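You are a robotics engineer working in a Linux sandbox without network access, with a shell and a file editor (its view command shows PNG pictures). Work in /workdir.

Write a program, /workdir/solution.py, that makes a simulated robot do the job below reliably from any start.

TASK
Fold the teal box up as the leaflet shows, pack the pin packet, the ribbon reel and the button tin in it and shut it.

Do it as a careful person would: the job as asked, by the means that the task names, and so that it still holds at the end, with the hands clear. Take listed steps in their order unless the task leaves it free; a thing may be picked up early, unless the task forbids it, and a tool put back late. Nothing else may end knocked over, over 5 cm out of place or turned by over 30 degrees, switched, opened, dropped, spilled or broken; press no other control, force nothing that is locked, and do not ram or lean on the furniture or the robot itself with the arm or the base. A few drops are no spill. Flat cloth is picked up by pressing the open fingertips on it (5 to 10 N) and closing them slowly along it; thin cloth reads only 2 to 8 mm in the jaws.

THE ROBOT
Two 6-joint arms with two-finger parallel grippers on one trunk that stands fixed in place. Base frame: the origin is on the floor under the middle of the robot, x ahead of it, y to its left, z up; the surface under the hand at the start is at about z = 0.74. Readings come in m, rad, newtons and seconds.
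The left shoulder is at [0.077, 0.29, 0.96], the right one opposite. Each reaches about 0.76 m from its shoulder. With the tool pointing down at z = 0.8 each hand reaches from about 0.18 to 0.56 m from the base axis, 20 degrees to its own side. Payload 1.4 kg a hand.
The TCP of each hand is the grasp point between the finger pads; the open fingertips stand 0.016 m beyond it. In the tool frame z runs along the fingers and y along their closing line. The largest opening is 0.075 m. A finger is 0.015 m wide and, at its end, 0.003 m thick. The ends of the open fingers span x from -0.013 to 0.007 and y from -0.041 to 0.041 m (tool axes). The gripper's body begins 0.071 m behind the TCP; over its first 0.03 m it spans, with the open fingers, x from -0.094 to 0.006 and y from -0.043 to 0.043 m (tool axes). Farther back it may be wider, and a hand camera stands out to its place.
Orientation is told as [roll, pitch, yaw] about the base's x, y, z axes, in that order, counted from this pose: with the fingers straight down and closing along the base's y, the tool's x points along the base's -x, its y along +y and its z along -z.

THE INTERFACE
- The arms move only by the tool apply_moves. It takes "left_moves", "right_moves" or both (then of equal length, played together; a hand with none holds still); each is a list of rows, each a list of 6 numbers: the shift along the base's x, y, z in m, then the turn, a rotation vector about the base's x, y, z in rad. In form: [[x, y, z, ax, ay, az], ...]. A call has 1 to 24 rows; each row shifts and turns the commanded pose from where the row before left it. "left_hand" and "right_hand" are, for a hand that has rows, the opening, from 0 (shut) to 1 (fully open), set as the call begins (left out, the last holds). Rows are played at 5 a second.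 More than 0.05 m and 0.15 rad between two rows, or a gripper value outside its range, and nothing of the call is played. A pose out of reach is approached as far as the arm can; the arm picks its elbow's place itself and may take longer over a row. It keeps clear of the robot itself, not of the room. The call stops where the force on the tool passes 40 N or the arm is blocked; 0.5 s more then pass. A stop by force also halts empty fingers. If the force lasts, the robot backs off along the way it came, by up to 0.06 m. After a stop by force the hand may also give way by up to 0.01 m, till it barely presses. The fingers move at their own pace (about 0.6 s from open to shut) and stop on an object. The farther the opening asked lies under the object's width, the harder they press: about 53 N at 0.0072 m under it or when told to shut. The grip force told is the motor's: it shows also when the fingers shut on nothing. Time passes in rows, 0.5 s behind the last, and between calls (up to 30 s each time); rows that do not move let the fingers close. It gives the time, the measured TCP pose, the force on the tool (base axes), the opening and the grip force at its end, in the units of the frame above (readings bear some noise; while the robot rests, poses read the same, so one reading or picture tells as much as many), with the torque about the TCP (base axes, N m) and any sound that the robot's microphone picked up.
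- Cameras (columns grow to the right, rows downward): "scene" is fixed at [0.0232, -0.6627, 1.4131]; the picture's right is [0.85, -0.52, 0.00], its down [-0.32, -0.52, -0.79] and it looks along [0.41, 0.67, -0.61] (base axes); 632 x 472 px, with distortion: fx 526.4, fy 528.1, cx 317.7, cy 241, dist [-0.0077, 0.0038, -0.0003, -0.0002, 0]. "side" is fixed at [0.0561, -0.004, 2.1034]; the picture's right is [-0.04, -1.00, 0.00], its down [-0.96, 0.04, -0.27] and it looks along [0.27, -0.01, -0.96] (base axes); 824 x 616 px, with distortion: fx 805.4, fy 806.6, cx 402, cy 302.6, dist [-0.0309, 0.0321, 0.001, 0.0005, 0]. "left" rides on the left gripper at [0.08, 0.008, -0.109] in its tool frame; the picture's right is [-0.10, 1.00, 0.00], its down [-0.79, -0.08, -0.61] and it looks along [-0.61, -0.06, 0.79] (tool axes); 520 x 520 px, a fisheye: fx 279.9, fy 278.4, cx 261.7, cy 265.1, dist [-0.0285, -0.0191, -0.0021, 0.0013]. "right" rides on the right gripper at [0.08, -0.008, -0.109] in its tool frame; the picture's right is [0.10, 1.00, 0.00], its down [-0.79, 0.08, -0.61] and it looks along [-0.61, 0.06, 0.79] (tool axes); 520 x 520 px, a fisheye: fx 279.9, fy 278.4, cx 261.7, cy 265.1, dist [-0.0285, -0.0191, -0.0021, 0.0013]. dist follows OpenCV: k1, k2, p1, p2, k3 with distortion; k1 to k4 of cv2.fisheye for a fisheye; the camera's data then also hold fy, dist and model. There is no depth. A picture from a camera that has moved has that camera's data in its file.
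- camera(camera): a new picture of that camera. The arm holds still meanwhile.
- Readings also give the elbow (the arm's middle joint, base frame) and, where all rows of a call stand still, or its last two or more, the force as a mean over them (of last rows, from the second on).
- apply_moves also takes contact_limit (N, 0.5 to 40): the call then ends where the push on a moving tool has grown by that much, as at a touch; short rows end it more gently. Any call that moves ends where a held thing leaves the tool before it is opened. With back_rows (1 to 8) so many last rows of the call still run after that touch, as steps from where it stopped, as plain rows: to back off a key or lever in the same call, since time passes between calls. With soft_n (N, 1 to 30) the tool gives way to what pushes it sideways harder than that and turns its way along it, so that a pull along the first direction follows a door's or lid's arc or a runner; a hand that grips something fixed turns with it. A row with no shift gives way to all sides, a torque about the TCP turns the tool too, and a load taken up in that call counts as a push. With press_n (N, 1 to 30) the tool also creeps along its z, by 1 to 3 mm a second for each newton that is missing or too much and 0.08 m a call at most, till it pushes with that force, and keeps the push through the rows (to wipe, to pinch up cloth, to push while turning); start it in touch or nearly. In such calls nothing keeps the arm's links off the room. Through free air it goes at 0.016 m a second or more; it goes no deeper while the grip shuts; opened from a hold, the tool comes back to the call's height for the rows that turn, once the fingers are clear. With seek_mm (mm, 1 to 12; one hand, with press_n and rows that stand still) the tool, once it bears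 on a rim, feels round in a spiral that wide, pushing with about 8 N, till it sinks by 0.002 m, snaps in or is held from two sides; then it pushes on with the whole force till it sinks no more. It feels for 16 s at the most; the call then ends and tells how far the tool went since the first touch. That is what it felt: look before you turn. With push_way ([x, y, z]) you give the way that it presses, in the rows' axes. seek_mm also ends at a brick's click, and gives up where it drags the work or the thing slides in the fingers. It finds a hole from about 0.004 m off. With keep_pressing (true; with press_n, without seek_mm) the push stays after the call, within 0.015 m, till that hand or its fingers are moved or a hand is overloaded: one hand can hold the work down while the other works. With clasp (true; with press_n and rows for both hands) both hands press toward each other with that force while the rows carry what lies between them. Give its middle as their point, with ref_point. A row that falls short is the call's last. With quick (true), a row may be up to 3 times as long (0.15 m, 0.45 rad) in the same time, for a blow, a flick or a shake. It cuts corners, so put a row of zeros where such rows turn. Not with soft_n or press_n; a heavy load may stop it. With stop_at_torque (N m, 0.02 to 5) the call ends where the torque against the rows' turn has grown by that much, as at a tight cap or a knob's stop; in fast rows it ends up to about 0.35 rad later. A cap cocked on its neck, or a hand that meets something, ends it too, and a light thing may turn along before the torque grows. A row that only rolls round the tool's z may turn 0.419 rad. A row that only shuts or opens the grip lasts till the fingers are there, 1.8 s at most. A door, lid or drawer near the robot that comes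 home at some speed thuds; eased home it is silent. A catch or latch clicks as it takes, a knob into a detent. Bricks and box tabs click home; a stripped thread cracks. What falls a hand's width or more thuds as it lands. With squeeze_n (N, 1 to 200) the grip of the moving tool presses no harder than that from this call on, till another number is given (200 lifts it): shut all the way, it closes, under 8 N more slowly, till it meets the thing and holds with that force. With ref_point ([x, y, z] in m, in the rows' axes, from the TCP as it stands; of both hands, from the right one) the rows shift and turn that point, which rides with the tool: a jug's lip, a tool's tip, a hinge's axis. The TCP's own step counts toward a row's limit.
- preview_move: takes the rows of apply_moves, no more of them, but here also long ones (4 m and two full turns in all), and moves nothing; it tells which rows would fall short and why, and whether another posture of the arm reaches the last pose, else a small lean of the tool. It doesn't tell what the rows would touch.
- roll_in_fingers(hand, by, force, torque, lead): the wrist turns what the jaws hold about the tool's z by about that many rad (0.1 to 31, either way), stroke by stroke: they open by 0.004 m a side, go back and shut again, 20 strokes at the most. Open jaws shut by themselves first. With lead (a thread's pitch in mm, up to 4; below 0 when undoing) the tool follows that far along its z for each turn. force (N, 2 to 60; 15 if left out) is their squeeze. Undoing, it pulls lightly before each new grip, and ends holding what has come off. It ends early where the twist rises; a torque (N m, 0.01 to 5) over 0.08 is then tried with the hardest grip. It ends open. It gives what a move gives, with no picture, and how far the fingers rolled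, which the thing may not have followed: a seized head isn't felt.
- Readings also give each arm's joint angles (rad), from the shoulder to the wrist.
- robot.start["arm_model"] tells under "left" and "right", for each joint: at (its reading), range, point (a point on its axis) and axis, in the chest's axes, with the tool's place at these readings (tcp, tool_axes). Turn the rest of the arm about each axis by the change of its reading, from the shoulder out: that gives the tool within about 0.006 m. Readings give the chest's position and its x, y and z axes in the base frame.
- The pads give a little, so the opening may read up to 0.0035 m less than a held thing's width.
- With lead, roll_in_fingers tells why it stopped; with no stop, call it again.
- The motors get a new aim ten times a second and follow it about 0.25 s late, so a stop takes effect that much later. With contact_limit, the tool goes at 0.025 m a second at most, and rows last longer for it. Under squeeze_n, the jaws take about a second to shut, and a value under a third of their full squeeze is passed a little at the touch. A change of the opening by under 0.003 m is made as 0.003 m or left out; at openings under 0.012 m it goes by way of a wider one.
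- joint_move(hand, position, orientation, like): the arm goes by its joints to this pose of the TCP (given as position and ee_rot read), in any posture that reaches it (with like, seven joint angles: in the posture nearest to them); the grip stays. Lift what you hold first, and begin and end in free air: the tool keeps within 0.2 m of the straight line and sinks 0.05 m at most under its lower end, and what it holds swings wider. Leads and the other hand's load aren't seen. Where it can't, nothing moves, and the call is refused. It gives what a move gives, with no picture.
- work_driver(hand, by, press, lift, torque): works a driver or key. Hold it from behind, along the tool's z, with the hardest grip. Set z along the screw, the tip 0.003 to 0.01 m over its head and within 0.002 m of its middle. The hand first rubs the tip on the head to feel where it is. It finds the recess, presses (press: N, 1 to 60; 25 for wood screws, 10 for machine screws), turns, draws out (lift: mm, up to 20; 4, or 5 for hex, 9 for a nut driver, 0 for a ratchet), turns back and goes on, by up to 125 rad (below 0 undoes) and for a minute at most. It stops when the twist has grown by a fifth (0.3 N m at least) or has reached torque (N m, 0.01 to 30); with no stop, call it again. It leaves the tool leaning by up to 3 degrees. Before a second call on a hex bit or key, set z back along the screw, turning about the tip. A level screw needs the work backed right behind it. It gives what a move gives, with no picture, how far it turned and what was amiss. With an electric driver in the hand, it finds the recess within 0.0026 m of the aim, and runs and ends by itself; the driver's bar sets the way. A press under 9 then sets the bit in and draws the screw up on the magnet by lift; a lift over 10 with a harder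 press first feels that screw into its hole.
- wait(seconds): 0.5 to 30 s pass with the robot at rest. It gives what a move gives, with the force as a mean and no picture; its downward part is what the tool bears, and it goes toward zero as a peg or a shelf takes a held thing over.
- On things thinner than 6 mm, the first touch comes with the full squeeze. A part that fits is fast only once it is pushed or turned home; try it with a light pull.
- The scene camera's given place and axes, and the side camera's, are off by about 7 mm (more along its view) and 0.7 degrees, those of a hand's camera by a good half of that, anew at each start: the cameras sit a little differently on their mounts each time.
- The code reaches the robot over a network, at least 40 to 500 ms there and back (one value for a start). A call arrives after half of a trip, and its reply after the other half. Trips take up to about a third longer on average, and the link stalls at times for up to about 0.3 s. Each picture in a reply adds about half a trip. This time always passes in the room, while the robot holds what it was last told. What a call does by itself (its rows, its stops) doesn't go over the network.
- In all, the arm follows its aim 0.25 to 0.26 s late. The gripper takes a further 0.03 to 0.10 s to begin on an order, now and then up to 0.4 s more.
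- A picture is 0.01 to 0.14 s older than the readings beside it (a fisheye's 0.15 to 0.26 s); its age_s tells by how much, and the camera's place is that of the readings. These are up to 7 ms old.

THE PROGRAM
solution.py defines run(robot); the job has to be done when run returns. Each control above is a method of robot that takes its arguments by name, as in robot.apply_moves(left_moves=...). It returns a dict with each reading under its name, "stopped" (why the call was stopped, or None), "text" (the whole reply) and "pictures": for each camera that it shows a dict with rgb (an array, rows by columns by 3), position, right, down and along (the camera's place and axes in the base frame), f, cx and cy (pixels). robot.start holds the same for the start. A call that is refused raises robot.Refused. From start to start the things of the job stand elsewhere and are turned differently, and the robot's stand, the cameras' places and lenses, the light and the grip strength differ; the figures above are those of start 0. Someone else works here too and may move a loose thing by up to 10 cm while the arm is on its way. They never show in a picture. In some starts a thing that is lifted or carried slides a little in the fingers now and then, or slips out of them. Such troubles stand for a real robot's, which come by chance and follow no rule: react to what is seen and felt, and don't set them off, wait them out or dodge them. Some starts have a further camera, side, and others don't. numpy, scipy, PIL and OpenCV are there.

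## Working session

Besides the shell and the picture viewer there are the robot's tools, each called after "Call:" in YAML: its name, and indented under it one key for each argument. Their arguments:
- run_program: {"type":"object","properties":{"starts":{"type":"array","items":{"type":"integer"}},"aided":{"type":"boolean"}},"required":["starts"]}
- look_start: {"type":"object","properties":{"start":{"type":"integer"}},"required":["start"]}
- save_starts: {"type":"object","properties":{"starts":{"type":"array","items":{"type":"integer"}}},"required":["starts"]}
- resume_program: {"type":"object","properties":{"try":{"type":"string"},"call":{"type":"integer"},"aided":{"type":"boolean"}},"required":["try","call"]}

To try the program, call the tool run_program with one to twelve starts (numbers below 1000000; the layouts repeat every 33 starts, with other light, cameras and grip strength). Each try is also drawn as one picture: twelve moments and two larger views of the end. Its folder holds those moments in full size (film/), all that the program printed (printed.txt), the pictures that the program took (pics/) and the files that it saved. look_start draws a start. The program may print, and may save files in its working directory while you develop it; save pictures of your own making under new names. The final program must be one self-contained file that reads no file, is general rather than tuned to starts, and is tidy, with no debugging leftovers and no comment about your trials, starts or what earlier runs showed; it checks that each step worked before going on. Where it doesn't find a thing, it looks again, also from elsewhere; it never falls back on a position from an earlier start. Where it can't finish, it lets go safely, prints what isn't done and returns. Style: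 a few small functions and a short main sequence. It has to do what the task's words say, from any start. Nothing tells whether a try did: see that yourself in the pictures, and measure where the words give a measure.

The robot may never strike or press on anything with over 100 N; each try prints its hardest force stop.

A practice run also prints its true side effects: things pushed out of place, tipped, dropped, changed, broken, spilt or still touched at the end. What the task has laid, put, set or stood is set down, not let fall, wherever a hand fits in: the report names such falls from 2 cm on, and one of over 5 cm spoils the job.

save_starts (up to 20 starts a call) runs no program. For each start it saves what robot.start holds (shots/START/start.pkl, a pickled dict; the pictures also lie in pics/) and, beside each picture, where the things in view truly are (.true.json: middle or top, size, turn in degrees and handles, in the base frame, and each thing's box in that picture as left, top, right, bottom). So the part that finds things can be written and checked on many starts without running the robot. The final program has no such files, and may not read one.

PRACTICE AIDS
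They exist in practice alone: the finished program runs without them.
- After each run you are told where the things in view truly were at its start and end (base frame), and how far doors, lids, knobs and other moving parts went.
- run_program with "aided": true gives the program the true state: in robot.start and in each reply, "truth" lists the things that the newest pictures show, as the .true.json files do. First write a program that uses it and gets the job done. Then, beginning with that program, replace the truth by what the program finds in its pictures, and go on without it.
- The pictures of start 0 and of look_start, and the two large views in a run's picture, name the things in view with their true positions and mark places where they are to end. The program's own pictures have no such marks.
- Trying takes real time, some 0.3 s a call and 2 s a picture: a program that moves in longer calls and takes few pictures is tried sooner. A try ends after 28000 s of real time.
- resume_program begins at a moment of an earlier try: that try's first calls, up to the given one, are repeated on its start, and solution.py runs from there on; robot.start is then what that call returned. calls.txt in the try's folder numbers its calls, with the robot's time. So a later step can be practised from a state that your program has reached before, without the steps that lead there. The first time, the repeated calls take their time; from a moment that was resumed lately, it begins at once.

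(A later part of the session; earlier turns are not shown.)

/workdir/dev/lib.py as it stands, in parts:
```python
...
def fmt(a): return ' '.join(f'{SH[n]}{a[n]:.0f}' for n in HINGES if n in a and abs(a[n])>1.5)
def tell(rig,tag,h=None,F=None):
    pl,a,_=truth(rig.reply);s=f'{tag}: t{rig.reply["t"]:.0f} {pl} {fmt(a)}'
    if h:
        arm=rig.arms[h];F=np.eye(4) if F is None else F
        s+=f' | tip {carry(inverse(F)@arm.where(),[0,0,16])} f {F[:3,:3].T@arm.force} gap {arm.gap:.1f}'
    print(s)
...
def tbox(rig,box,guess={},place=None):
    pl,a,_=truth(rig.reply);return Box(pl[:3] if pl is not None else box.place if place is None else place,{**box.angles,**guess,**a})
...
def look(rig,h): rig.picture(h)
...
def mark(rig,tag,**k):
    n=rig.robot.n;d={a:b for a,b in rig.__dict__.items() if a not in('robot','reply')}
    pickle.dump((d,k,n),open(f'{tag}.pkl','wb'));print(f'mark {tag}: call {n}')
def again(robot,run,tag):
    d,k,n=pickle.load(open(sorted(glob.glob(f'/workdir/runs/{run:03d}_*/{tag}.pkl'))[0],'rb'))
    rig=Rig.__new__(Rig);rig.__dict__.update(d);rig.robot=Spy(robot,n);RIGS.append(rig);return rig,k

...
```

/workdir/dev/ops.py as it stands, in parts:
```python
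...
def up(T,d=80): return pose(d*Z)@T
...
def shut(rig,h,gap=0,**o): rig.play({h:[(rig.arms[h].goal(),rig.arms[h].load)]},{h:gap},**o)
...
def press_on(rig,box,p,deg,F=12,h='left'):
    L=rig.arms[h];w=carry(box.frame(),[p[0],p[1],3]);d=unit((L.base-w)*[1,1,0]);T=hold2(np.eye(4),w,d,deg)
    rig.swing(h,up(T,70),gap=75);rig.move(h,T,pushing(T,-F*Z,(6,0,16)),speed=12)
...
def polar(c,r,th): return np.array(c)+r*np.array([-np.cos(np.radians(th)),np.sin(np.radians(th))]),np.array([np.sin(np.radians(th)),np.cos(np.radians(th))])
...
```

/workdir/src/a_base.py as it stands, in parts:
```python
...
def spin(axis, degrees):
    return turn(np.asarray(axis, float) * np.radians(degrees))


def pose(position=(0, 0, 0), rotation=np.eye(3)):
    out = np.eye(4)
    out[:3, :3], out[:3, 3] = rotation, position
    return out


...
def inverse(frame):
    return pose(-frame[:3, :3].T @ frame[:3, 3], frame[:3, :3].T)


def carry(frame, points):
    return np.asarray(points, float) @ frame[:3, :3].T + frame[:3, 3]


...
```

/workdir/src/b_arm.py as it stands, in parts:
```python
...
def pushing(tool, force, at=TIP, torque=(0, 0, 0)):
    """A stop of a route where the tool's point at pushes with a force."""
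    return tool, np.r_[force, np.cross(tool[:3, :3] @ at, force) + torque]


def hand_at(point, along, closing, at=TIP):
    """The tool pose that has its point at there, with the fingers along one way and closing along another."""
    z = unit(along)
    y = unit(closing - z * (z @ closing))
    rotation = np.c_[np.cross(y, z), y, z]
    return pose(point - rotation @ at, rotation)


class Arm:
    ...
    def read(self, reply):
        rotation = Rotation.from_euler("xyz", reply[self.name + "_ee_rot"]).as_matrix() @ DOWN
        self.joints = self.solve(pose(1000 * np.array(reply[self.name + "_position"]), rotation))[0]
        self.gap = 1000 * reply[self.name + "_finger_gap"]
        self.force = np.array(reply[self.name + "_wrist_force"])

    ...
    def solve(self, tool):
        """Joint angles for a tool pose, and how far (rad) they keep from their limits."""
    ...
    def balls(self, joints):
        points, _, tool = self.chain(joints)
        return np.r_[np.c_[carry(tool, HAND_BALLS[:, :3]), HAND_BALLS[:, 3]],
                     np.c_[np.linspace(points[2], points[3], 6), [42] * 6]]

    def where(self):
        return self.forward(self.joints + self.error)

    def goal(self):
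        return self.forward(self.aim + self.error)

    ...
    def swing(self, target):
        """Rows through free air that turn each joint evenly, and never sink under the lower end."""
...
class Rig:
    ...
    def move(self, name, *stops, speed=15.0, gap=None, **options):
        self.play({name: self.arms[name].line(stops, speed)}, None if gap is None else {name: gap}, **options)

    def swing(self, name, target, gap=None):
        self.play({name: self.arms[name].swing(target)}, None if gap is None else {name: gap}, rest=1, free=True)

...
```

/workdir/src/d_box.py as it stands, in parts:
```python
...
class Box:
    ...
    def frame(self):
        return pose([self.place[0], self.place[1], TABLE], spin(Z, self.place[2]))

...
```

Call:
resume_program:
  try: "031_start26"
  call: 115
  aided: true

```text
start 26: the program ran to its end; ended at 388 s after 25 calls; force stops 0; side effects: notions left back ear is still touched; picture: runs/035_start26/film.png
truly, at the start (base frame, m): teal box middle [0.429, -0.182, 0.741], turned -87.0 degrees; pin packet middle [0.438, 0.128, 0.756], turned -87.0 degrees; teal box inside top [0.431, -0.182, 0.743], turned -87.0 degrees; ribbon reel middle [0.363, 0.122, 0.756], turned 90.0 degrees; button tin middle [0.287, 0.131, 0.756], turned -98.0 degrees; teal box left front ear middle [0.323, -0.085, 0.741], turned to -0.0 degrees (shut 90.0, open 0.0); goods tray middle [0.363, 0.127, 0.745], turned -90.0 degrees; teal box wall top middle [0.306, -0.189, 0.741], turned to -0.0 degrees (shut 90.0, open 0.0); teal box front wall middle [0.331, -0.188, 0.741], turned to -0.0 degrees (shut 90.0, open 0.0); teal box inner wall middle [0.282, -0.191, 0.741], turned to 0.0 degrees (shut 90.0, open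 0.0); teal box left side middle [0.423, -0.079, 0.741], turned to 0.0 degrees (shut 90.0, open 0.0); teal box right front ear middle [0.335, -0.291, 0.741], turned to -0.0 degrees (shut 90.0, open 0.0); teal box right side middle [0.435, -0.285, 0.741], turned to 0.0 degrees (shut 90.0, open 0.0); teal box left back ear middle [0.521, -0.074, 0.741], turned to 0.0 degrees (shut 90.0, open 0.0); teal box back wall middle [0.527, -0.177, 0.741], turned to -0.0 degrees (shut 90.0, open 0.0); teal box right back ear middle [0.533, -0.28, 0.741], turned to 0.0 degrees (shut 90.0, open 0.0)
truly, at the end (base frame, m): teal box middle [0.392, -0.313, 0.741], turned -31.0 degrees; teal box inside top [0.393, -0.312, 0.743], turned -31.0 degrees; ribbon reel middle [0.363, 0.122, 0.756], turned 90.0 degrees; button tin middle [0.287, 0.131, 0.756], turned -98.0 degrees; teal box left back ear middle [0.377, -0.224, 0.764], turned to 99.8 degrees (shut 90.0, open 0.0); teal box inner wall middle [0.349, -0.386, 0.794], turned to 56.9 degrees (shut 90.0, open 0.0); teal box left side middle [0.321, -0.271, 0.763], turned to 87.7 degrees (shut 90.0, open 0.0); teal box back wall middle [0.442, -0.229, 0.742], turned to 0.2 degrees (shut 90.0, open 0.0); teal box wall top middle [0.34, -0.402, 0.779], turned to 37.5 degrees (shut 90.0, open 0.0); teal box front wall middle [0.347, -0.39, 0.759], turned to 52.2 degrees (shut 90.0, open 0.0); teal box left front ear middle [0.307, -0.348, 0.764], turned to 89.2 degrees (shut 90.0, open 0.0); teal box right front ear middle [0.403, -0.409, 0.767], turned to 81.2 degrees (shut 90.0, open 0.0); teal box right back ear middle [0.484, -0.277, 0.766], turned to 80.2 degrees (shut 90.0, open 0.0); teal box left lid wing middle [0.411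, -0.099, 0.742], turned to 1.1 degrees (shut 90.0, open 0.0); teal box lid middle [0.49, -0.148, 0.742], turned to -0.2 degrees (shut 90.0, open 0.0); teal box right side middle [0.465, -0.356, 0.763], turned to 82.1 degrees (shut 90.0, open 0.0)
truly, parts that move: teal box left front ear turns from 90 (shut) to 0 (open) degrees: -0 at the start, -0 to 113.3 on the way, 89.2 at the end; teal box wall top turns from 90 (shut) to 0 (open) degrees: -0 at the start, -0 to 68.5 on the way, 37.5 at the end; teal box front wall turns from 90 (shut) to 0 (open) degrees: -0 at the start, -0 to 92 on the way, 52.2 at the end; teal box inner wall turns from 90 (shut) to 0 (open) degrees: 0 at the start, 0 to 106.8 on the way, 56.9 at the end; teal box left side turns from 90 (shut) to 0 (open) degrees: 0 at the start, 0 to 87.7 on the way, 87.7 at the end; teal box right front ear turns from 90 (shut) to 0 (open) degrees: -0 at the start, -0 to 103.1 on the way, 81.2 at the end; teal box right side turns from 90 (shut) to 0 (open) degrees: 0 at the start, 0 to 87.8 on the way, 82.1 at the end; teal box left back ear turns from 90 (shut) to 0 (open) degrees: 0 at the start, 0 to 104.9 on the way, 99.8 at the end
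[ 0.   0.  -0.   0.1  0.   0. ]
calib left 242 [ 34.8  43.6 -48.2  55.   38.3  22.3] [-2.3 -5.4 -3.7]
held: t364 [ 385. -315.  -35.  741.    0.] F45 LS84 LF91 LB97 RF77 RB80 | tip [-54.7  72.4  25.1] f [-3.7  3.3 10.4] gap 2.1
mark held: call 125
sweep0: t369 [ 385. -315.  -34.  742.    1.] F85 Rim4 In3 LS85 LF91 LB97 RF88 RB80 | tip [  0.8 -98.2  77. ] f [-1.8 -1.1 -0.4] gap 40.1
   finger [-76.9  77.1] want [-79.3  79.4]
sweep1: t371 [ 396. -311.  -28.  744.    1.] F91 Rim9 In7 LS86 LF93 LB103 RS77 RF92 RB80 | tip [ 14.2 -72.9  75.5] f [ 0.5 -4.1  1.7] gap 39.8
   finger [-51.8  78.1] want [-65.2  79.8]
sweep2: t372 [ 400. -310.  -27.  742.    0.] F92 Rim11 In9 LS85 LF108 LB104 RS76 RF96 RB80 | tip [ 19.3 -66.6  72.5] f [ 3.  -2.4  1.2] gap 39.8
   finger [-45.5  75.6] want [-57.6  76.4]
sweep3: t373 [ 401. -309.  -26.  741.    0.] F92 Rim16 In12 LS84 LF112 LB105 RS76 RF97 RB80 | tip [ 20.4 -62.   69.4] f [ 2.  -3.   4.8] gap 39.9
   finger [-41.1  73.2] want [-51.4  71.7]
sweep4: t374 [ 401. -309.  -26.  741.    0.] F92 Rim27 In12 LS84 LF113 LB105 RS76 RF97 RB80 | tip [ 17.9 -60.5  62.1] f [ 1.9 -2.   7.4] gap 40.1
   finger [-39.7  66.5] want [-46.8  64.8]
mark sw4: call 130
sweep5: t376 [ 401. -309.  -26.  741.    0.] F92 Rim41 In12 LS84 LF113 LB105 RS78 RF100 RB80 | tip [ 16.9 -59.1  55. ] f [ 2.4 -0.2  9.9] gap 40.1
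   finger [-38.4  60. ] want [-43.5  56.2]
sweep6: t377 [ 401. -309.  -26.  741.    0.] F91 Rim68 In12 LS84 LF100 LB105 RS84 RF103 RB80 | tip [ 15.4 -56.   45. ] f [ 2.1  0.6 11. ] gap 40.5
   finger [-35.3  50.2] want [-42.6  47.2]
mark sw6: call 132
sweep7: t378 [ 401. -309.  -26.  741.    0.] F91 Rim67 In23 LS85 LF100 LB105 RS85 RF102 RB80 | tip [ 15.6 -57.8  42.4] f [ 1.7  1.4 15.7] gap 40.7
   finger [-37.2  47.7] want [-44.  36.]
sweep8: t380 [ 400. -309.  -26.  741.    0.] F91 Rim67 In26 LS85 LF100 LB105 RS85 RF102 RB80 | tip [ 15.7 -56.7  42.4] f [-1.3 -1.3 19.5] gap 40.5
   finger [-35.8  46.7] want [-44.  27.]
sweep9: t381 [ 400. -309.  -26.  741.    0.] F91 Rim64 In38 LS85 LF99 LB105 RS86 RF101 RB80 | tip [ 15.8 -57.1  41.6] f [-0.5 -2.  23.6] gap 40.4
   finger [-36.1  44.9] want [-44.  18.]
mark down: call 136
shut: t384 [ 400. -309.  -26.  741.    0.] F90 Rim68 In107 LS88 LF90 LB104 RS88 RF90 RB80 | tip [ 16.9 -55.2  36.2] f [-0.1  1.8 18.3] gap 9.9
free: t388 [ 392. -313.  -31.  741.    0.] F52 Rim38 In57 LS88 LF89 LB100 RF81 RB80 | tip [ -0.6 -71.3 103.1] f [ 0.2  1.1 -0.1] gap 39.9
mark rolled: call 140
```

```bash
cd /workdir; cat > solution.py <<'EOF'
import sys;sys.path.insert(0,'/workdir/dev')
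from ops import *
def run(robot):
    rig,k=again(robot,35,'sw6')
    box=k['box'];sg=k['sg'];h='right';arm=rig.arms[h];L=rig.arms['left'];box.place=np.array([401,-309,-26.]);B=box.frame()
    def T(y,z,lam=0,f=-6): r=spin(X,lam);return pushing(B@hand_at(np.array([0,y,z]),r@-Z,r@Y*sg),f*Z)
    rig.move(h,T(-70,36,0,-8),speed=8,gap=40,rest=1);tell(rig,'ready',h,B);mark(rig,'ready',box=box,sg=sg)
    rig.move(h,T(-73,30,0,-6),speed=3,gap=0,squeeze_n=15,rest=6);tell(rig,'shut',h,B)
    for z in (24,18,12,8):
        rig.move(h,T(-73,z,0,-8),speed=4,rest=1);tell(rig,f'z{z}',h,B)
    mark(rig,'slid',box=box,sg=sg)
    rig.move(h,T(-73,25,0,0)[0],gap=40,speed=8,rest=3);tell(rig,'open',h,B);rig.move(h,up(arm.goal(),90));tell(rig,'free',h,B);look(rig,h);mark(rig,'rolled',box=tbox(rig,box))
EOF
python3 dev/dry.py 2>&1 | grep -av '^ *File\|\^\^\|finger' | tail -3
```

```text
z8: t11 room 0.94 arms 24 table 75
open: t14 room 0.89 arms 23 table 79
free: t16 room 0.57 arms 23 table 105
```

Call:
resume_program:
  try: "035_start26"
  call: 132
  aided: true

```text
start 26: the program ran to its end; ended at 393 s after 9 calls; force stops 0; side effects: notions front is still touched; notions inner is still touched; notions left back ear is still touched; picture: runs/036_start26/film.png
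truly, at the start (base frame, m): teal box middle [0.429, -0.182, 0.741], turned -87.0 degrees; pin packet middle [0.438, 0.128, 0.756], turned -87.0 degrees; teal box inside top [0.431, -0.182, 0.743], turned -87.0 degrees; ribbon reel middle [0.363, 0.122, 0.756], turned 90.0 degrees; button tin middle [0.287, 0.131, 0.756], turned -98.0 degrees; teal box left front ear middle [0.323, -0.085, 0.741], turned to -0.0 degrees (shut 90.0, open 0.0); goods tray middle [0.363, 0.127, 0.745], turned -90.0 degrees; teal box wall top middle [0.306, -0.189, 0.741], turned to -0.0 degrees (shut 90.0, open 0.0); teal box front wall middle [0.331, -0.188, 0.741], turned to -0.0 degrees (shut 90.0, open 0.0); teal box inner wall middle [0.282, -0.191, 0.741], turned to 0.0 degrees (shut 90.0, open 0.0); teal box left side middle [0.423, -0.079, 0.741], turned to 0.0 degrees (shut 90.0, open 0.0); teal box right front ear middle [0.335, -0.291, 0.741], turned to -0.0 degrees (shut 90.0, open 0.0); teal box right side middle [0.435, -0.285, 0.741], turned to 0.0 degrees (shut 90.0, open 0.0); teal box left back ear middle [0.521, -0.074, 0.741], turned to 0.0 degrees (shut 90.0, open 0.0); teal box back wall middle [0.527, -0.177, 0.741], turned to -0.0 degrees (shut 90.0, open 0.0); teal box right back ear middle [0.533, -0.28, 0.741], turned to 0.0 degrees (shut 90.0, open 0.0)
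truly, at the end (base frame, m): teal box middle [0.401, -0.341, 0.788], turned -26.0 degrees; teal box inside top [0.402, -0.339, 0.789], turned -26.0 degrees; ribbon reel middle [0.363, 0.122, 0.756], turned 90.0 degrees; button tin middle [0.287, 0.131, 0.756], turned -98.0 degrees; teal box inner wall middle [0.37, -0.38, 0.849], turned to 85.0 degrees (shut 90.0, open 0.0); teal box left back ear middle [0.383, -0.253, 0.776], turned to 102.1 degrees (shut 90.0, open 0.0); teal box wall top middle [0.36, -0.398, 0.857], turned to 32.7 degrees (shut 90.0, open 0.0); teal box front wall middle [0.362, -0.402, 0.833], turned to 73.4 degrees (shut 90.0, open 0.0); teal box left front ear middle [0.319, -0.371, 0.821], turned to 89.4 degrees (shut 90.0, open 0.0); teal box right front ear middle [0.416, -0.419, 0.843], turned to 87.3 degrees (shut 90.0, open 0.0); teal box back wall middle [0.447, -0.259, 0.762], turned to 11.7 degrees (shut 90.0, open 0.0); teal box left side middle [0.33, -0.298, 0.794], turned to 92.1 degrees (shut 90.0, open 0.0); teal box right side middle [0.475, -0.37, 0.822], turned to 85.7 degrees (shut 90.0, open 0.0); teal box right back ear middle [0.49, -0.295, 0.796], turned to 80.2 degrees (shut 90.0, open 0.0); teal box left lid wing middle [0.408, -0.132, 0.744], turned to 2.2 degrees (shut 90.0, open 0.0); teal box lid middle [0.489, -0.176, 0.759], turned to 6.6 degrees (shut 90.0, open 0.0)
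truly, parts that move: teal box left front ear turns from 90 (shut) to 0 (open) degrees: -0 at the start, -0 to 113.3 on the way, 89.4 at the end; teal box wall top turns from 90 (shut) to 0 (open) degrees: -0 at the start, -0 to 70.5 on the way, 32.7 at the end; teal box front wall turns from 90 (shut) to 0 (open) degrees: -0 at the start, -0 to 92 on the way, 73.4 at the end; teal box inner wall turns from 90 (shut) to 0 (open) degrees: 0 at the start, 0 to 109.3 on the way, 85 at the end; teal box left side turns from 90 (shut) to 0 (open) degrees: 0 at the start, 0 to 92.1 on the way, 92.1 at the end; teal box right front ear turns from 90 (shut) to 0 (open) degrees: -0 at the start, -0 to 103.1 on the way, 87.3 at the end; teal box right side turns from 90 (shut) to 0 (open) degrees: 0 at the start, 0 to 88.1 on the way, 85.7 at the end; teal box left back ear turns from 90 (shut) to 0 (open) degrees: 0 at the start, 0 to 104.9 on the way, 102.1 at the end
ready: t379 [ 401. -309.  -26.  741.    0.] F91 Rim67 In25 LS85 LF100 LB105 RS85 RF102 RB80 | tip [  7.  -76.   48.5] f [-0.9 -2.9 17.1] gap 39.9
mark ready: call 133
shut: t382 [ 401. -309.  -26.  741.    0.] F90 Rim63 In78 LS86 LF92 LB105 RS86 RF92 RB80 | tip [  7.1 -71.1  38.4] f [ 2.2 -0.5 14.6] gap 16.9
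z24: t384 [ 400. -309.  -26.  741.    0.] F90 Rim66 In100 LS87 LF91 LB105 RS87 RF90 RB80 | tip [  7.1 -74.3  34.1] f [ 0.4 -1.3 16.6] gap 12.5
z18: t385 [ 400. -309.  -26.  741.    0.] F90 Rim70 In109 LS88 LF90 LB105 RS88 RF90 RB80 | tip [  7.  -75.4  29.5] f [-1.7  0.4 19. ] gap 9.1
z12: t387 [ 400. -309.  -26.  741.    0.] F90 Rim70 In109 LS88 LF90 LB104 RS88 RF90 RB80 | tip [  6.9 -75.4  29.3] f [-1.4  0.4 23.8] gap 9.1
z8: t388 [ 400. -309.  -26.  741.    0.] F90 Rim70 In109 LS88 LF90 LB104 RS88 RF90 RB80 | tip [  7.  -75.7  28.7] f [-1.6  0.2 25.9] gap 9.1
mark slid: call 138
open: t390 [ 393. -314.  -30.  744.    2.] F83 Rim45 In89 LS90 LF89 LB100 RS88 RF89 RB80 | tip [ -6.4 -72.9  20.9] f [-0.5  1.7 -3.2] gap 40.0
free: t393 [ 401. -341.  -26.  788.   21.] F74 Rim33 In85 B12 LS92 LF89 LB102 LW2 RS86 RF87 RB80 | tip [  6.1 -80.8  94.4] f [  1.1  -1.  -10.6] gap 41.8
mark rolled: call 141
```

```bash
cd /workdir; cat >> dev/ops.py <<'EOF'
def roller(B,p,lam,f,x=-45,gap=65,roll=28,yaw=-10):
    "lower finger's corner at p=(y,z); camera outward; lam leans outward"
    R=spin(X,lam)@spin(Z,yaw)@spin(Y,-roll)@np.c_[-Y,-X,-Z]
    F=np.r_[0,f];at=np.array([6. if f[0]<0 else -5.,gap/2+1.35,16])
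    return pushing(B@pose(np.r_[x,p]-R@at,R),B[:3,:3]@F,at)
def roll_path(B,a):
    c0=(-76.6,1.35);c1=(-76.6,44.5)
    def S(c,r,th,lam,F): p,nv=polar(c,r,th);return roller(B,p-1.35*nv,lam,F*nv if np.isscalar(F) else F)
    return [[S(c0,78,a-22,40,0)]+[S(c0,78,t,40-(t-a)/4,2.5) for t in np.linspace(a,90,4)],
        [S(c1,37,112,25,(6.5,-2)),S(c1,37,125,15,(6,-3))],[S(c1,37,137,8,(5,-4)),S(c1,36,150,0,(3,-5))],[S(c1,36,165,0,(1,-6)),roller(B,(-44,48),0,(0,-7))],
        [roller(B,(-47,36),-4,(-3,-7))],[roller(B,(-52,28),-4,(-7,-6))],[roller(B,(-68.5,24),-4,(-12,-2))],[roller(B,(-68.5,14),-4,(-12,-8))],[roller(B,(-68.5,10),-4,(-12,-14))]]
EOF
cat > solution.py <<'EOF'
import sys;sys.path.insert(0,'/workdir/dev')
from ops import *
def run(robot):
    rig,k=again(robot,35,'held')
    box=k['box'];h='right';arm=rig.arms[h];L=rig.arms['left'];box.place=np.array([385,-315,-35.]);B=box.frame()
    rig.move('left',pushing(L.goal(),-16*Z),speed=8,rest=1);tell(rig,'held','left',B)
    w=roll_path(B,box.angles['front'])
    rig.swing(h,up(w[0][0][0],70),gap=65)
    for i,st in enumerate(w):
        rig.move(h,*st,speed=10,rest=1);tell(rig,f'sweep{i}',h,B);print('   P',carry(inverse(B)@arm.where(),[0,33.8,16]),'want',carry(inverse(B)@arm.goal(),[0,33.8,16])[1:],'Q',carry(inverse(B)@arm.where(),[0,-33.8,16]))
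        if i in(3,5): mark(rig,f'sw{i}',box=box)
    look(rig,h);mark(rig,'down',box=box)
    rig.move(h,roller(B,(-55,24),-4,(-.1,0)),roller(B,(-30,30),-4,(-.1,0)),roller(B,(-30,100),-4,(-.1,0)));tell(rig,'free',h,B);look(rig,h);mark(rig,'rolled',box=tbox(rig,box))
EOF
python3 dev/dry.py 2>&1 | grep -av '^ *File\|\^\^' | tail -23
```

```text
[126] 
held: t2 room 0.39 arms 123 table 50
sweep0: t10 room 0.25 arms 15 table 56
   P [-45.8 -82.3  77. ] want [-82.3  77. ] Q [  13.  -106.7   99.8]
sweep1: t13 room 0.33 arms -26 table 132
   P [-45.8 -61.3  74.3] want [-61.3  74.3] Q [ 13.  -79.5 102.3]
sweep2: t15 room 0.47 arms -37 table 118
   P [-45.8 -51.   63.7] want [-51.   63.7] Q [ 13.  -61.4  95.4]
sweep3: t16 room 0.58 arms -35 table 102
   P [-45.8 -48.9  48. ] want [-48.9  48. ] Q [ 13.  -59.3  79.8]
sweep4: t18 room 0.61 arms -47 table 84
   P [-43.9 -41.1  35.6] want [-41.1  35.6] Q [ 14.9 -49.2  68. ]
sweep5: t20 room 0.62 arms -54 table 76
   P [-43.9 -46.1  27.6] want [-46.1  27.6] Q [ 14.9 -54.2  60. ]
sweep6: t21 room 0.56 arms -56 table 72
   P [-43.9 -62.6  23.6] want [-62.6  23.6] Q [ 14.9 -70.7  56. ]
sweep7: t23 room 0.55 arms -51 table 62
   P [-43.9 -62.6  13.6] want [-62.6  13.6] Q [ 14.9 -70.7  46. ]
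sweep8: t24 room 0.54 arms -48 table 58
   P [-43.9 -62.6   9.6] want [-62.6   9.6] Q [ 14.9 -70.7  42. ]
free: t28 room 0.56 arms -56 table 62
```

```bash
cd /workdir; cat > /tmp/v.py <<'EOF'
import sys;sys.path.insert(0,'/workdir/dev')
from ops import *
import ops
class R_: start=None;Refused=None
rig,k=again(R_,35,'held');box=k['box'];box.place=np.array([385,-315,-35.]);B=box.frame();arm=rig.arms['right'];L=rig.arms['left']
LB=L.balls(L.aim+L.error)
print(carry(inverse(B),LB[:,:3]).round())
for s,x in ((1,-45),(1,-20),(1,5),(-1,0),(-1,20),(-1,45)):
    def roller(B,p,lam,f,gap=65,roll=28,yaw=-10):
        R=spin(X,lam)@spin(Z,yaw*s)@spin(Y,-roll*s)@np.c_[-Y,-X,-Z]
        F=np.r_[0,f];at=np.array([6. if f[0]<0 else -5.,s*(gap/2+1.35),16])
        return pushing(B@pose(np.r_[x,p]-R@at,R),B[:3,:3]@F,at)
    ops.roller=roller
    out=[]
    for st in ops.roll_path(B,45):
        q,r=arm.solve(st[-1][0]);b=arm.balls(q);D=np.linalg.norm(b[:,None,:3]-LB[:,:3],axis=-1)-b[:,3:]-LB[:,3];i=np.unravel_index(D.argmin(),D.shape)
        out.append(f'{r:.2f}/{D.min():.0f}({i[0]},{i[1]})')
    print(s,x,*out)
EOF
python3 /tmp/v.py
```

```text
[[ -93.   29.  110.]
 [ -88.   66.  110.]
 [ -82.  104.  110.]
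 [ -53.   23.  143.]
 [ -48.   61.  143.]
 [ -43.   98.  143.]
 [ -98.   68.  163.]
 [-126.   72.  197.]
 [-153.   76.  107.]
 [-187.   80.   78.]
 [ -59.   62.   85.]
 [ -53.   61.   53.]
 [-383.  200.  321.]
 [-339.  178.  307.]
 [-296.  157.  294.]
 [-252.  135.  280.]
 [-209.  114.  266.]
 [-165.   92.  252.]]
1 -45 0.31/38(5,3) 0.43/-4(5,3) 0.59/-34(4,3) 0.58/-47(4,3) 0.64/-35(5,0) 0.62/-37(6,3) 0.56/-34(5,0) 0.55/-34(6,3) 0.54/-35(6,3)
1 -20 0.39/33(5,3) 0.51/-12(5,3) 0.66/-50(5,3) 0.64/-39(5,3) 0.71/-37(6,3) 0.68/-43(6,3) 0.63/-35(6,3) 0.62/-39(6,3) 0.61/-40(6,3)
1 5 0.48/36(5,3) 0.59/-6(5,3) 0.74/-31(5,3) 0.72/-27(5,3) 0.78/-24(6,3) 0.76/-28(6,3) 0.70/-23(6,3) 0.69/-25(6,3) 0.69/-26(6,3)
-1 0 0.25/66(4,3) 0.30/29(5,3) 0.25/-10(5,3) 0.29/-22(5,3) 0.29/-31(5,3) 0.32/-32(5,3) 0.35/-28(5,3) 0.38/-24(5,3) 0.39/-21(5,3)
-1 20 0.24/76(4,3) 0.25/36(5,3) 0.20/3(5,3) 0.24/-6(5,3) 0.24/-12(5,3) 0.27/-12(5,3) 0.30/-10(5,3) 0.33/-7(5,3) 0.34/-6(5,3)
-1 45 0.19/87(5,3) 0.19/51(5,3) 0.13/24(5,3) 0.17/18(5,3) 0.17/13(5,3) 0.20/12(5,3) 0.23/14(5,3) 0.26/16(5,3) 0.27/17(5,3)
```

```bash
cd /workdir; python3 - <<'EOF'
s=open('dev/ops.py').read()
i=s.index('def roller(');j=s.index('def roll_path')
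s=s[:i]+'''def roller(B,p,lam,f,x=45,gap=65,roll=28,yaw=-10,s=-1):
    "lower finger's corner at p=(y,z); camera outward; lam leans outward"
    R=spin(X,lam)@spin(Z,yaw*s)@spin(Y,-roll*s)@np.c_[-Y,-X,-Z]
    F=np.r_[0,f];at=np.array([6. if f[0]<0 else -5.,s*(gap/2+1.35),16])
    return pushing(B@pose(np.r_[x,p]-R@at,R),B[:3,:3]@F,at)
'''+s[j:]
open('dev/ops.py','w').write(s)
EOF
cat > solution.py <<'EOF'
import sys;sys.path.insert(0,'/workdir/dev')
from ops import *
def run(robot):
    rig,k=again(robot,35,'rolled')
    box=k['box'];h='right';arm=rig.arms[h];L=rig.arms['left'];B=box.frame();print(box.place,fmt(box.angles))
    rig.move('left',pushing(up(L.goal(),-3),-16*Z),speed=8,rest=1);tell(rig,'held','left',B)
    w=[[roller(B,(-92,78),15,(.1,0)),roller(B,(-80,66),15,(1,-1)),roller(B,(-60,60),5,(2,-4)),roller(B,(-44,48),0,(0,-6))]]+roll_path(B,45)[4:]
    rig.swing(h,up(w[0][0][0],30),gap=65)
    for i,st in enumerate(w):
        rig.move(h,*st,speed=10,rest=1);tell(rig,f'sweep{i}',h,B);print('   P',carry(inverse(B)@arm.where(),[0,-33.8,16]),'want',carry(inverse(B)@arm.goal(),[0,-33.8,16])[1:],'Q',carry(inverse(B)@arm.where(),[0,33.8,16]))
        if i in(0,3): mark(rig,f'sw{i}',box=box)
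    look(rig,h);mark(rig,'down',box=box)
    rig.move(h,roller(B,(-55,24),-4,(-.1,0)),roller(B,(-30,30),-4,(-.1,0)),roller(B,(-30,100),-4,(-.1,0)));tell(rig,'free',h,B);look(rig,h);mark(rig,'rolled',box=tbox(rig,box))
EOF
python3 dev/dry.py 2>&1 | grep -av '^ *File\|\^\^\|want' | tail -23
```

```text
[ 392. -313.  -31.] F52 Rim38 In57 LS88 LF89 LB100 RS77 RF81 RB80
[141] 
held: t2 room 0.39 arms 57 table 47
sweep0: t10 room 0.04 arms 23 table 102
sweep1: t11 room 0.14 arms 18 table 84
sweep2: t13 room 0.15 arms 19 table 76
sweep3: t15 room 0.18 arms 23 table 72
sweep4: t16 room 0.21 arms 28 table 62
sweep5: t18 room 0.23 arms 30 table 58
   JOINTS right [  -6.   88.  119.  157.   -9. -127.] -0.032594549835043285
Traceback (most recent call last):
lib.Trouble: the right hand cannot reach [ 397. -346.  856.]
```

```bash
cd /workdir; sed -i 's/roller(B,(-30,100),-4,(-.1,0)))/roller(B,(-30,70),-4,(-.1,0)))/' solution.py; python3 dev/dry.py 2>&1 | grep -av '^ *File\|\^\^\|want' | tail -2
```

```text
sweep5: t18 room 0.23 arms 30 table 58
free: t21 room 0.02 arms 16 table 62
```

Call:
resume_program:
  try: "035_start26"
  call: 140
  aided: true

```text
start 26: the program crashed; ended at 391 s after 1 calls; force stops 0; side effects: notions left back ear is still touched; picture: runs/037_start26/film.png
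truly, at the start (base frame, m): teal box middle [0.429, -0.182, 0.741], turned -87.0 degrees; pin packet middle [0.438, 0.128, 0.756], turned -87.0 degrees; teal box inside top [0.431, -0.182, 0.743], turned -87.0 degrees; ribbon reel middle [0.363, 0.122, 0.756], turned 90.0 degrees; button tin middle [0.287, 0.131, 0.756], turned -98.0 degrees; teal box left front ear middle [0.323, -0.085, 0.741], turned to -0.0 degrees (shut 90.0, open 0.0); goods tray middle [0.363, 0.127, 0.745], turned -90.0 degrees; teal box wall top middle [0.306, -0.189, 0.741], turned to -0.0 degrees (shut 90.0, open 0.0); teal box front wall middle [0.331, -0.188, 0.741], turned to -0.0 degrees (shut 90.0, open 0.0); teal box inner wall middle [0.282, -0.191, 0.741], turned to 0.0 degrees (shut 90.0, open 0.0); teal box left side middle [0.423, -0.079, 0.741], turned to 0.0 degrees (shut 90.0, open 0.0); teal box right front ear middle [0.335, -0.291, 0.741], turned to -0.0 degrees (shut 90.0, open 0.0); teal box right side middle [0.435, -0.285, 0.741], turned to 0.0 degrees (shut 90.0, open 0.0); teal box left back ear middle [0.521, -0.074, 0.741], turned to 0.0 degrees (shut 90.0, open 0.0); teal box back wall middle [0.527, -0.177, 0.741], turned to -0.0 degrees (shut 90.0, open 0.0); teal box right back ear middle [0.533, -0.28, 0.741], turned to 0.0 degrees (shut 90.0, open 0.0)
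truly, at the end (base frame, m): teal box middle [0.392, -0.313, 0.741], turned -31.0 degrees; pin packet middle [0.438, 0.128, 0.756], turned -87.0 degrees; teal box inside top [0.393, -0.312, 0.743], turned -31.0 degrees; ribbon reel middle [0.363, 0.122, 0.756], turned 90.0 degrees; button tin middle [0.287, 0.131, 0.756], turned -98.0 degrees; teal box left back ear middle [0.379, -0.225, 0.762], turned to 99.4 degrees (shut 90.0, open 0.0); teal box inner wall middle [0.349, -0.387, 0.794], turned to 56.9 degrees (shut 90.0, open 0.0); teal box back wall middle [0.442, -0.229, 0.742], turned to 0.2 degrees (shut 90.0, open 0.0); teal box left side middle [0.323, -0.272, 0.763], turned to 92.0 degrees (shut 90.0, open 0.0); teal box wall top middle [0.34, -0.402, 0.779], turned to 37.5 degrees (shut 90.0, open 0.0); teal box front wall middle [0.346, -0.391, 0.759], turned to 52.2 degrees (shut 90.0, open 0.0); teal box left front ear middle [0.309, -0.349, 0.762], turned to 89.2 degrees (shut 90.0, open 0.0); teal box right front ear middle [0.403, -0.409, 0.766], turned to 81.2 degrees (shut 90.0, open 0.0); teal box right back ear middle [0.484, -0.278, 0.766], turned to 80.2 degrees (shut 90.0, open 0.0); teal box left lid wing middle [0.411, -0.099, 0.742], turned to 1.1 degrees (shut 90.0, open 0.0); teal box lid middle [0.49, -0.149, 0.742], turned to -0.2 degrees (shut 90.0, open 0.0)
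truly, parts that move: teal box left front ear turns from 90 (shut) to 0 (open) degrees: -0 at the start, -0 to 100.4 on the way, 89.2 at the end; teal box wall top turns from 90 (shut) to 0 (open) degrees: -0 at the start, -0 to 68.5 on the way, 37.5 at the end; teal box front wall turns from 90 (shut) to 0 (open) degrees: -0 at the start, -0 to 91.2 on the way, 52.2 at the end; teal box inner wall turns from 90 (shut) to 0 (open) degrees: 0 at the start, 0 to 106.8 on the way, 56.9 at the end; teal box left side turns from 90 (shut) to 0 (open) degrees: 0 at the start, 0 to 92 on the way, 92 at the end; teal box right front ear turns from 90 (shut) to 0 (open) degrees: -0 at the start, -0 to 103.1 on the way, 81.2 at the end; teal box right side turns from 90 (shut) to 0 (open) degrees: 0 at the start, 0 to 87.8 on the way, 87.5 at the end; teal box left back ear turns from 90 (shut) to 0 (open) degrees: 0 at the start, 0 to 104.9 on the way, 99.4 at the end
[ 392. -313.  -31.] F52 Rim38 In57 LS88 LF89 LB100 RS77 RF81 RB80
[141] stops so far: 1
[141] stopped in row 5 (left hand): the arm was blocked; the commanded pose is now the measured one
Traceback (most recent call last):
  File "solution.py", line 6, in run
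    rig.move('left',pushing(up(L.goal(),-3),-16*Z),speed=8,rest=1);tell(rig,'held','left',B)
    ~~~~~~~~^^^^^^^^^^^^^^^^^^^^^^^^^^^^^^^^^^^^^^^^^^^^^^^^^^^^^^
  File "lib", line 237, in move
  File "lib", line 231, in play
lib.Trouble: a move was stopped: stopped in row 5 (left hand): the arm was blocked; the commanded pose is now the measured one
```

```bash
cd /workdir; sed -i 's/pushing(up(L.goal(),-3),-16\*Z)/pushing(up(L.goal(),-1),-12*Z)/' solution.py
```

```text
(no output)
```

Call:
resume_program:
  try: "035_start26"
  call: 140
  aided: true

```text
start 26: the program ran to its end; ended at 408 s after 11 calls; force stops 0; side effects: notions left back ear is still touched; picture: runs/038_start26/film.png
truly, at the start (base frame, m): teal box middle [0.429, -0.182, 0.741], turned -87.0 degrees; pin packet middle [0.438, 0.128, 0.756], turned -87.0 degrees; teal box inside top [0.431, -0.182, 0.743], turned -87.0 degrees; ribbon reel middle [0.363, 0.122, 0.756], turned 90.0 degrees; button tin middle [0.287, 0.131, 0.756], turned -98.0 degrees; teal box left front ear middle [0.323, -0.085, 0.741], turned to -0.0 degrees (shut 90.0, open 0.0); goods tray middle [0.363, 0.127, 0.745], turned -90.0 degrees; teal box wall top middle [0.306, -0.189, 0.741], turned to -0.0 degrees (shut 90.0, open 0.0); teal box front wall middle [0.331, -0.188, 0.741], turned to -0.0 degrees (shut 90.0, open 0.0); teal box inner wall middle [0.282, -0.191, 0.741], turned to 0.0 degrees (shut 90.0, open 0.0); teal box left side middle [0.423, -0.079, 0.741], turned to 0.0 degrees (shut 90.0, open 0.0); teal box right front ear middle [0.335, -0.291, 0.741], turned to -0.0 degrees (shut 90.0, open 0.0); teal box right side middle [0.435, -0.285, 0.741], turned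 to 0.0 degrees (shut 90.0, open 0.0); teal box left back ear middle [0.521, -0.074, 0.741], turned to 0.0 degrees (shut 90.0, open 0.0); teal box back wall middle [0.527, -0.177, 0.741], turned to -0.0 degrees (shut 90.0, open 0.0); teal box right back ear middle [0.533, -0.28, 0.741], turned to 0.0 degrees (shut 90.0, open 0.0)
truly, at the end (base frame, m): teal box middle [0.361, -0.328, 0.741], turned -48.0 degrees; pin packet middle [0.438, 0.128, 0.756], turned -87.0 degrees; teal box inside top [0.362, -0.327, 0.743], turned -48.0 degrees; ribbon reel middle [0.363, 0.122, 0.756], turned 90.0 degrees; button tin middle [0.287, 0.131, 0.756], turned -98.0 degrees; teal box left back ear middle [0.378, -0.233, 0.764], turned to 82.4 degrees (shut 90.0, open 0.0); teal box back wall middle [0.433, -0.262, 0.742], turned to 0.4 degrees (shut 90.0, open 0.0); teal box right side middle [0.417, -0.39, 0.763], turned to 82.1 degrees (shut 90.0, open 0.0); teal box left side middle [0.305, -0.267, 0.763], turned to 87.1 degrees (shut 90.0, open 0.0); teal box right back ear middle [0.459, -0.321, 0.766], turned to 80.2 degrees (shut 90.0, open 0.0); teal box right front ear middle [0.342, -0.423, 0.767], turned to 81.2 degrees (shut 90.0, open 0.0); teal box inner wall middle [0.298, -0.385, 0.793], turned to 58.6 degrees (shut 90.0, open 0.0); teal box left lid wing middle [0.442, -0.128, 0.742], turned to 1.1 degrees (shut 90.0, open 0.0); teal box front wall middle [0.294, -0.388, 0.759], turned to 52.2 degrees (shut 90.0, open 0.0); teal box lid middle [0.502, -0.199, 0.742], turned to -0.4 degrees (shut 90.0, open 0.0); teal box wall top middle [0.284, -0.397, 0.779], turned to 37.5 degrees (shut 90.0, open 0.0)
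truly, parts that move: teal box left front ear turns from 90 (shut) to 0 (open) degrees: -0 at the start, -0 to 89.5 on the way, 89.4 at the end; teal box wall top turns from 90 (shut) to 0 (open) degrees: -0 at the start, -0 to 59.5 on the way, 37.5 at the end; teal box front wall turns from 90 (shut) to 0 (open) degrees: -0 at the start, -0 to 88.8 on the way, 52.2 at the end; teal box inner wall turns from 90 (shut) to 0 (open) degrees: 0 at the start, 0 to 103.6 on the way, 58.6 at the end; teal box left side turns from 90 (shut) to 0 (open) degrees: 0 at the start, 0 to 87.9 on the way, 87.1 at the end; teal box right front ear turns from 90 (shut) to 0 (open) degrees: -0 at the start, -0 to 89.4 on the way, 81.2 at the end; teal box right side turns from 90 (shut) to 0 (open) degrees: 0 at the start, 0 to 87.2 on the way, 82.1 at the end; teal box left back ear turns from 90 (shut) to 0 (open) degrees: 0 at the start, 0 to 99.9 on the way, 82.4 at the end
[ 392. -313.  -31.] F52 Rim38 In57 LS88 LF89 LB100 RS77 RF81 RB80
held: t390 [ 392. -313.  -31.  741.    0.] F52 Rim38 In57 LS88 LF89 LB100 RF81 RB80 | tip [-47.8  62.1  21.7] f [-0.3  1.5 14.4] gap 2.1
sweep0: t397 [ 392. -313.  -31.  741.    0.] F85 Rim54 In78 LS88 LF89 LB100 RS86 RF89 RB80 | tip [ 15.9 -57.2  60.1] f [-1.4 -1.   3.6] gap 64.7
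   P [ 45.1 -52.1  43.9] want [-48.9  48. ] Q [-13.4 -62.3  76.2]
mark sw0: call 143
sweep1: t399 [ 392. -313.  -31.  741.    0.] F87 Rim56 In91 LS88 LF89 LB100 RS87 RF89 RB80 | tip [ 10.8 -48.5  39.5] f [-1.5  1.   1.3] gap 64.8
   P [ 39.8 -44.3  22.7] want [-41.1  35.6] Q [-18.1 -52.7  56.4]
sweep2: t400 [ 380. -317.  -37.  741.    0.] F88 Rim59 In100 LS88 LF90 LB93 RS87 RF89 RB80 | tip [ 13.  -70.5  35. ] f [-0.3  3.1  0.8] gap 64.8
   P [ 42.1 -67.3  18.1] want [-46.1  27.6] Q [-16.1 -73.8  51.8]
sweep3: t402 [ 361. -327.  -48.  741.    0.] F89 Rim59 In101 LS87 LF89 LB83 RS87 RF89 RB80 | tip [   2.5 -104.4   48.9] f [0.3 5.5 1.5] gap 64.7
   P [  30.8 -102.7   30.5] want [-62.6  23.6] Q [ -25.8 -106.    67.3]
mark sw3: call 146
sweep4: t403 [ 360. -328.  -48.  741.    0.] F89 Rim60 In101 LS87 LF89 LB83 RS87 RF89 RB80 | tip [   2.  -105.3   47.6] f [-0.4  7.  12.3] gap 64.2
   P [  30.3 -103.6   29.1] want [-62.6  13.6] Q [ -26.2 -106.9   66. ]
sweep5: t405 [ 360. -328.  -48.  741.    0.] F89 Rim60 In103 LS87 LF89 LB83 RS87 RF89 RB80 | tip [   2.3 -105.2   45.3] f [-0.5  8.7 19.9] gap 63.7
   P [  30.6 -103.5   26.8] want [-62.6   9.6] Q [ -26.  -106.9   63.7]
mark down: call 149
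free: t408 [ 361. -328.  -48.  741.    0.] F52 Rim38 In59 LS87 LB82 RS82 RF81 RB80 | tip [ 25.6 -25.1  74.1] f [ 0.  -1.  -0.4] gap 64.9
mark rolled: call 151
```

```bash
cd /workdir; cat > solution.py <<'EOF'
import sys;sys.path.insert(0,'/workdir/dev')
from ops import *
def run(robot):
    rig,k=again(robot,38,'rolled')
    box=k['box'];h='right';arm=rig.arms[h];L=rig.arms['left'];B=box.frame();print(box.place,fmt(box.angles))
    rig.move(h,up(pose(-60*B[:3,1])@arm.goal(),20))
    rig.move('left',L.goal());shut(rig,'left',50);rig.move('left',up(L.goal(),70));press_on(rig,box,(-15,215),46);tell(rig,'held','left',B)
    box=tbox(rig,box);B=box.frame();mark(rig,'held',box=box)
    def Rr(*a): return roller(B,*a,x=-20,s=1)
    w=[[Rr((-92,78),15,(.1,0)),Rr((-80,66),15,(1,-1)),Rr((-60,60),5,(2,-4)),Rr((-44,50),0,(0,-4))],[Rr((-47,38),-4,(-2,-4)),Rr((-52,30),-4,(-5,-3))],
       [Rr((-68.5,26),-4,(-10,0))],[Rr((-68.5,19),-4,(-10,-3))],[Rr((-68.5,13),-4,(-10,-8))],[Rr((-68.5,10),-4,(-10,-14))]]
    rig.swing(h,up(w[0][0][0],30),gap=65)
    for i,st in enumerate(w):
        rig.move(h,*st,speed=10,rest=1);B2=tbox(rig,box).frame();tell(rig,f'sweep{i}',h,B2);print('   P',carry(inverse(B2)@arm.where(),[0,33.8,16]),'Q',carry(inverse(B2)@arm.where(),[0,-33.8,16]))
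        if i in(1,2): mark(rig,f'sw{i}',box=box)
    look(rig,h);mark(rig,'down',box=box)
    rig.move(h,Rr((-55,24),-4,(-.1,0)),Rr((-30,30),-4,(-.1,0)),Rr((-30,70),-4,(-.1,0)));tell(rig,'free',h,B);look(rig,h);mark(rig,'rolled',box=tbox(rig,box))
EOF
python3 dev/dry.py 2>&1 | grep -av '^ *File\|\^\^\|  P ' | tail -23
```

```text
[ 361. -328.  -48.] F52 Rim38 In59 LS87 LF89 LB82 RS82 RF81 RB80
[152] 
held: t12 room 0.03 arms 0 table 15
sweep0: t19 room 0.20 arms 79 table 104
sweep1: t21 room 0.66 arms 63 table 78
sweep2: t22 room 0.60 arms 75 table 74
sweep3: t24 room 0.60 arms 84 table 67
sweep4: t25 room 0.59 arms 84 table 61
sweep5: t27 room 0.59 arms 84 table 58
free: t30 room 0.60 arms 45 table 62
```

Call:
resume_program:
  try: "038_start26"
  call: 151
  aided: true

```text
start 26: the program crashed; ended at 421 s after 6 calls; force stops 0; side effects: notions lid is still touched; picture: runs/039_start26/film.png
truly, at the start (base frame, m): teal box middle [0.429, -0.182, 0.741], turned -87.0 degrees; pin packet middle [0.438, 0.128, 0.756], turned -87.0 degrees; teal box inside top [0.431, -0.182, 0.743], turned -87.0 degrees; ribbon reel middle [0.363, 0.122, 0.756], turned 90.0 degrees; button tin middle [0.287, 0.131, 0.756], turned -98.0 degrees; teal box left front ear middle [0.323, -0.085, 0.741], turned to -0.0 degrees (shut 90.0, open 0.0); goods tray middle [0.363, 0.127, 0.745], turned -90.0 degrees; teal box wall top middle [0.306, -0.189, 0.741], turned to -0.0 degrees (shut 90.0, open 0.0); teal box front wall middle [0.331, -0.188, 0.741], turned to -0.0 degrees (shut 90.0, open 0.0); teal box inner wall middle [0.282, -0.191, 0.741], turned to 0.0 degrees (shut 90.0, open 0.0); teal box left side middle [0.423, -0.079, 0.741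], turned to 0.0 degrees (shut 90.0, open 0.0); teal box right front ear middle [0.335, -0.291, 0.741], turned to -0.0 degrees (shut 90.0, open 0.0); teal box right side middle [0.435, -0.285, 0.741], turned to 0.0 degrees (shut 90.0, open 0.0); teal box left back ear middle [0.521, -0.074, 0.741], turned to 0.0 degrees (shut 90.0, open 0.0); teal box back wall middle [0.527, -0.177, 0.741], turned to -0.0 degrees (shut 90.0, open 0.0); teal box right back ear middle [0.533, -0.28, 0.741], turned to 0.0 degrees (shut 90.0, open 0.0)
truly, at the end (base frame, m): teal box middle [0.361, -0.328, 0.742], turned -48.0 degrees; pin packet middle [0.438, 0.128, 0.756], turned -87.0 degrees; teal box inside top [0.362, -0.327, 0.743], turned -48.0 degrees; ribbon reel middle [0.363, 0.122, 0.756], turned 90.0 degrees; button tin middle [0.287, 0.131, 0.756], turned -98.0 degrees; teal box lid middle [0.503, -0.2, 0.741], turned to -0.0 degrees (shut 90.0, open 0.0); teal box left lid wing middle [0.442, -0.129, 0.742], turned to 1.1 degrees (shut 90.0, open 0.0); teal box lid flap middle [0.568, -0.141, 0.742], turned to 1.3 degrees (shut 90.0, open 0.0); teal box inner wall middle [0.298, -0.385, 0.793], turned to 58.6 degrees (shut 90.0, open 0.0); teal box right front ear middle [0.342, -0.423, 0.766], turned to 81.1 degrees (shut 90.0, open 0.0); teal box wall top middle [0.284, -0.397, 0.779], turned to 37.5 degrees (shut 90.0, open 0.0); teal box front wall middle [0.294, -0.388, 0.759], turned to 52.1 degrees (shut 90.0, open 0.0); teal box right side middle [0.417, -0.391, 0.763], turned to 82.1 degrees (shut 90.0, open 0.0); teal box back wall middle [0.434, -0.262, 0.741], turned to -0.0 degrees (shut 90.0, open 0.0); teal box right lid wing middle [0.567, -0.267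, 0.742], turned to 0.1 degrees (shut 90.0, open 0.0); teal box left front ear middle [0.268, -0.335, 0.766], turned to 89.4 degrees (shut 90.0, open 0.0)
truly, parts that move: teal box left front ear turns from 90 (shut) to 0 (open) degrees: -0 at the start, -0 to 89.5 on the way, 89.4 at the end; teal box wall top turns from 90 (shut) to 0 (open) degrees: -0 at the start, -0 to 59.5 on the way, 37.5 at the end; teal box front wall turns from 90 (shut) to 0 (open) degrees: -0 at the start, -0 to 88.8 on the way, 52.1 at the end; teal box inner wall turns from 90 (shut) to 0 (open) degrees: 0 at the start, 0 to 103.6 on the way, 58.6 at the end; teal box left side turns from 90 (shut) to 0 (open) degrees: 0 at the start, 0 to 87.9 on the way, 83.2 at the end; teal box right front ear turns from 90 (shut) to 0 (open) degrees: -0 at the start, -0 to 89.4 on the way, 81.1 at the end; teal box right side turns from 90 (shut) to 0 (open) degrees: 0 at the start, 0 to 87.2 on the way, 82.1 at the end; teal box left back ear turns from 90 (shut) to 0 (open) degrees: 0 at the start, 0 to 99.9 on the way, 79.7 at the end
[ 361. -328.  -48.] F52 Rim38 In59 LS87 LF89 LB82 RS82 RF81 RB80
[157] stops so far: 1
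[157] stopped in row 10 (left hand): the arm was blocked (hand on something outside); the commanded pose is now the measured one
Traceback (most recent call last):
  File "solution.py", line 7, in run
    rig.move('left',L.goal());shut(rig,'left',50);rig.move('left',up(L.goal(),70));press_on(rig,box,(-15,215),46);tell(rig,'held','left',B)
                                                                                   ~~~~~~~~^^^^^^^^^^^^^^^^^^^^^^
  File "/workdir/dev/ops.py", line 75, in press_on
    rig.swing(h,up(T,70),gap=75);rig.move(h,T,pushing(T,-F*Z,(6,0,16)),speed=12)
                                 ~~~~~~~~^^^^^^^^^^^^^^^^^^^^^^^^^^^^^^^^^^^^^^^
  File "lib", line 237, in move
  File "lib", line 231, in play
lib.Trouble: a move was stopped: stopped in row 10 (left hand): the arm was blocked (hand on something outside); the commanded pose is now the measured one
```

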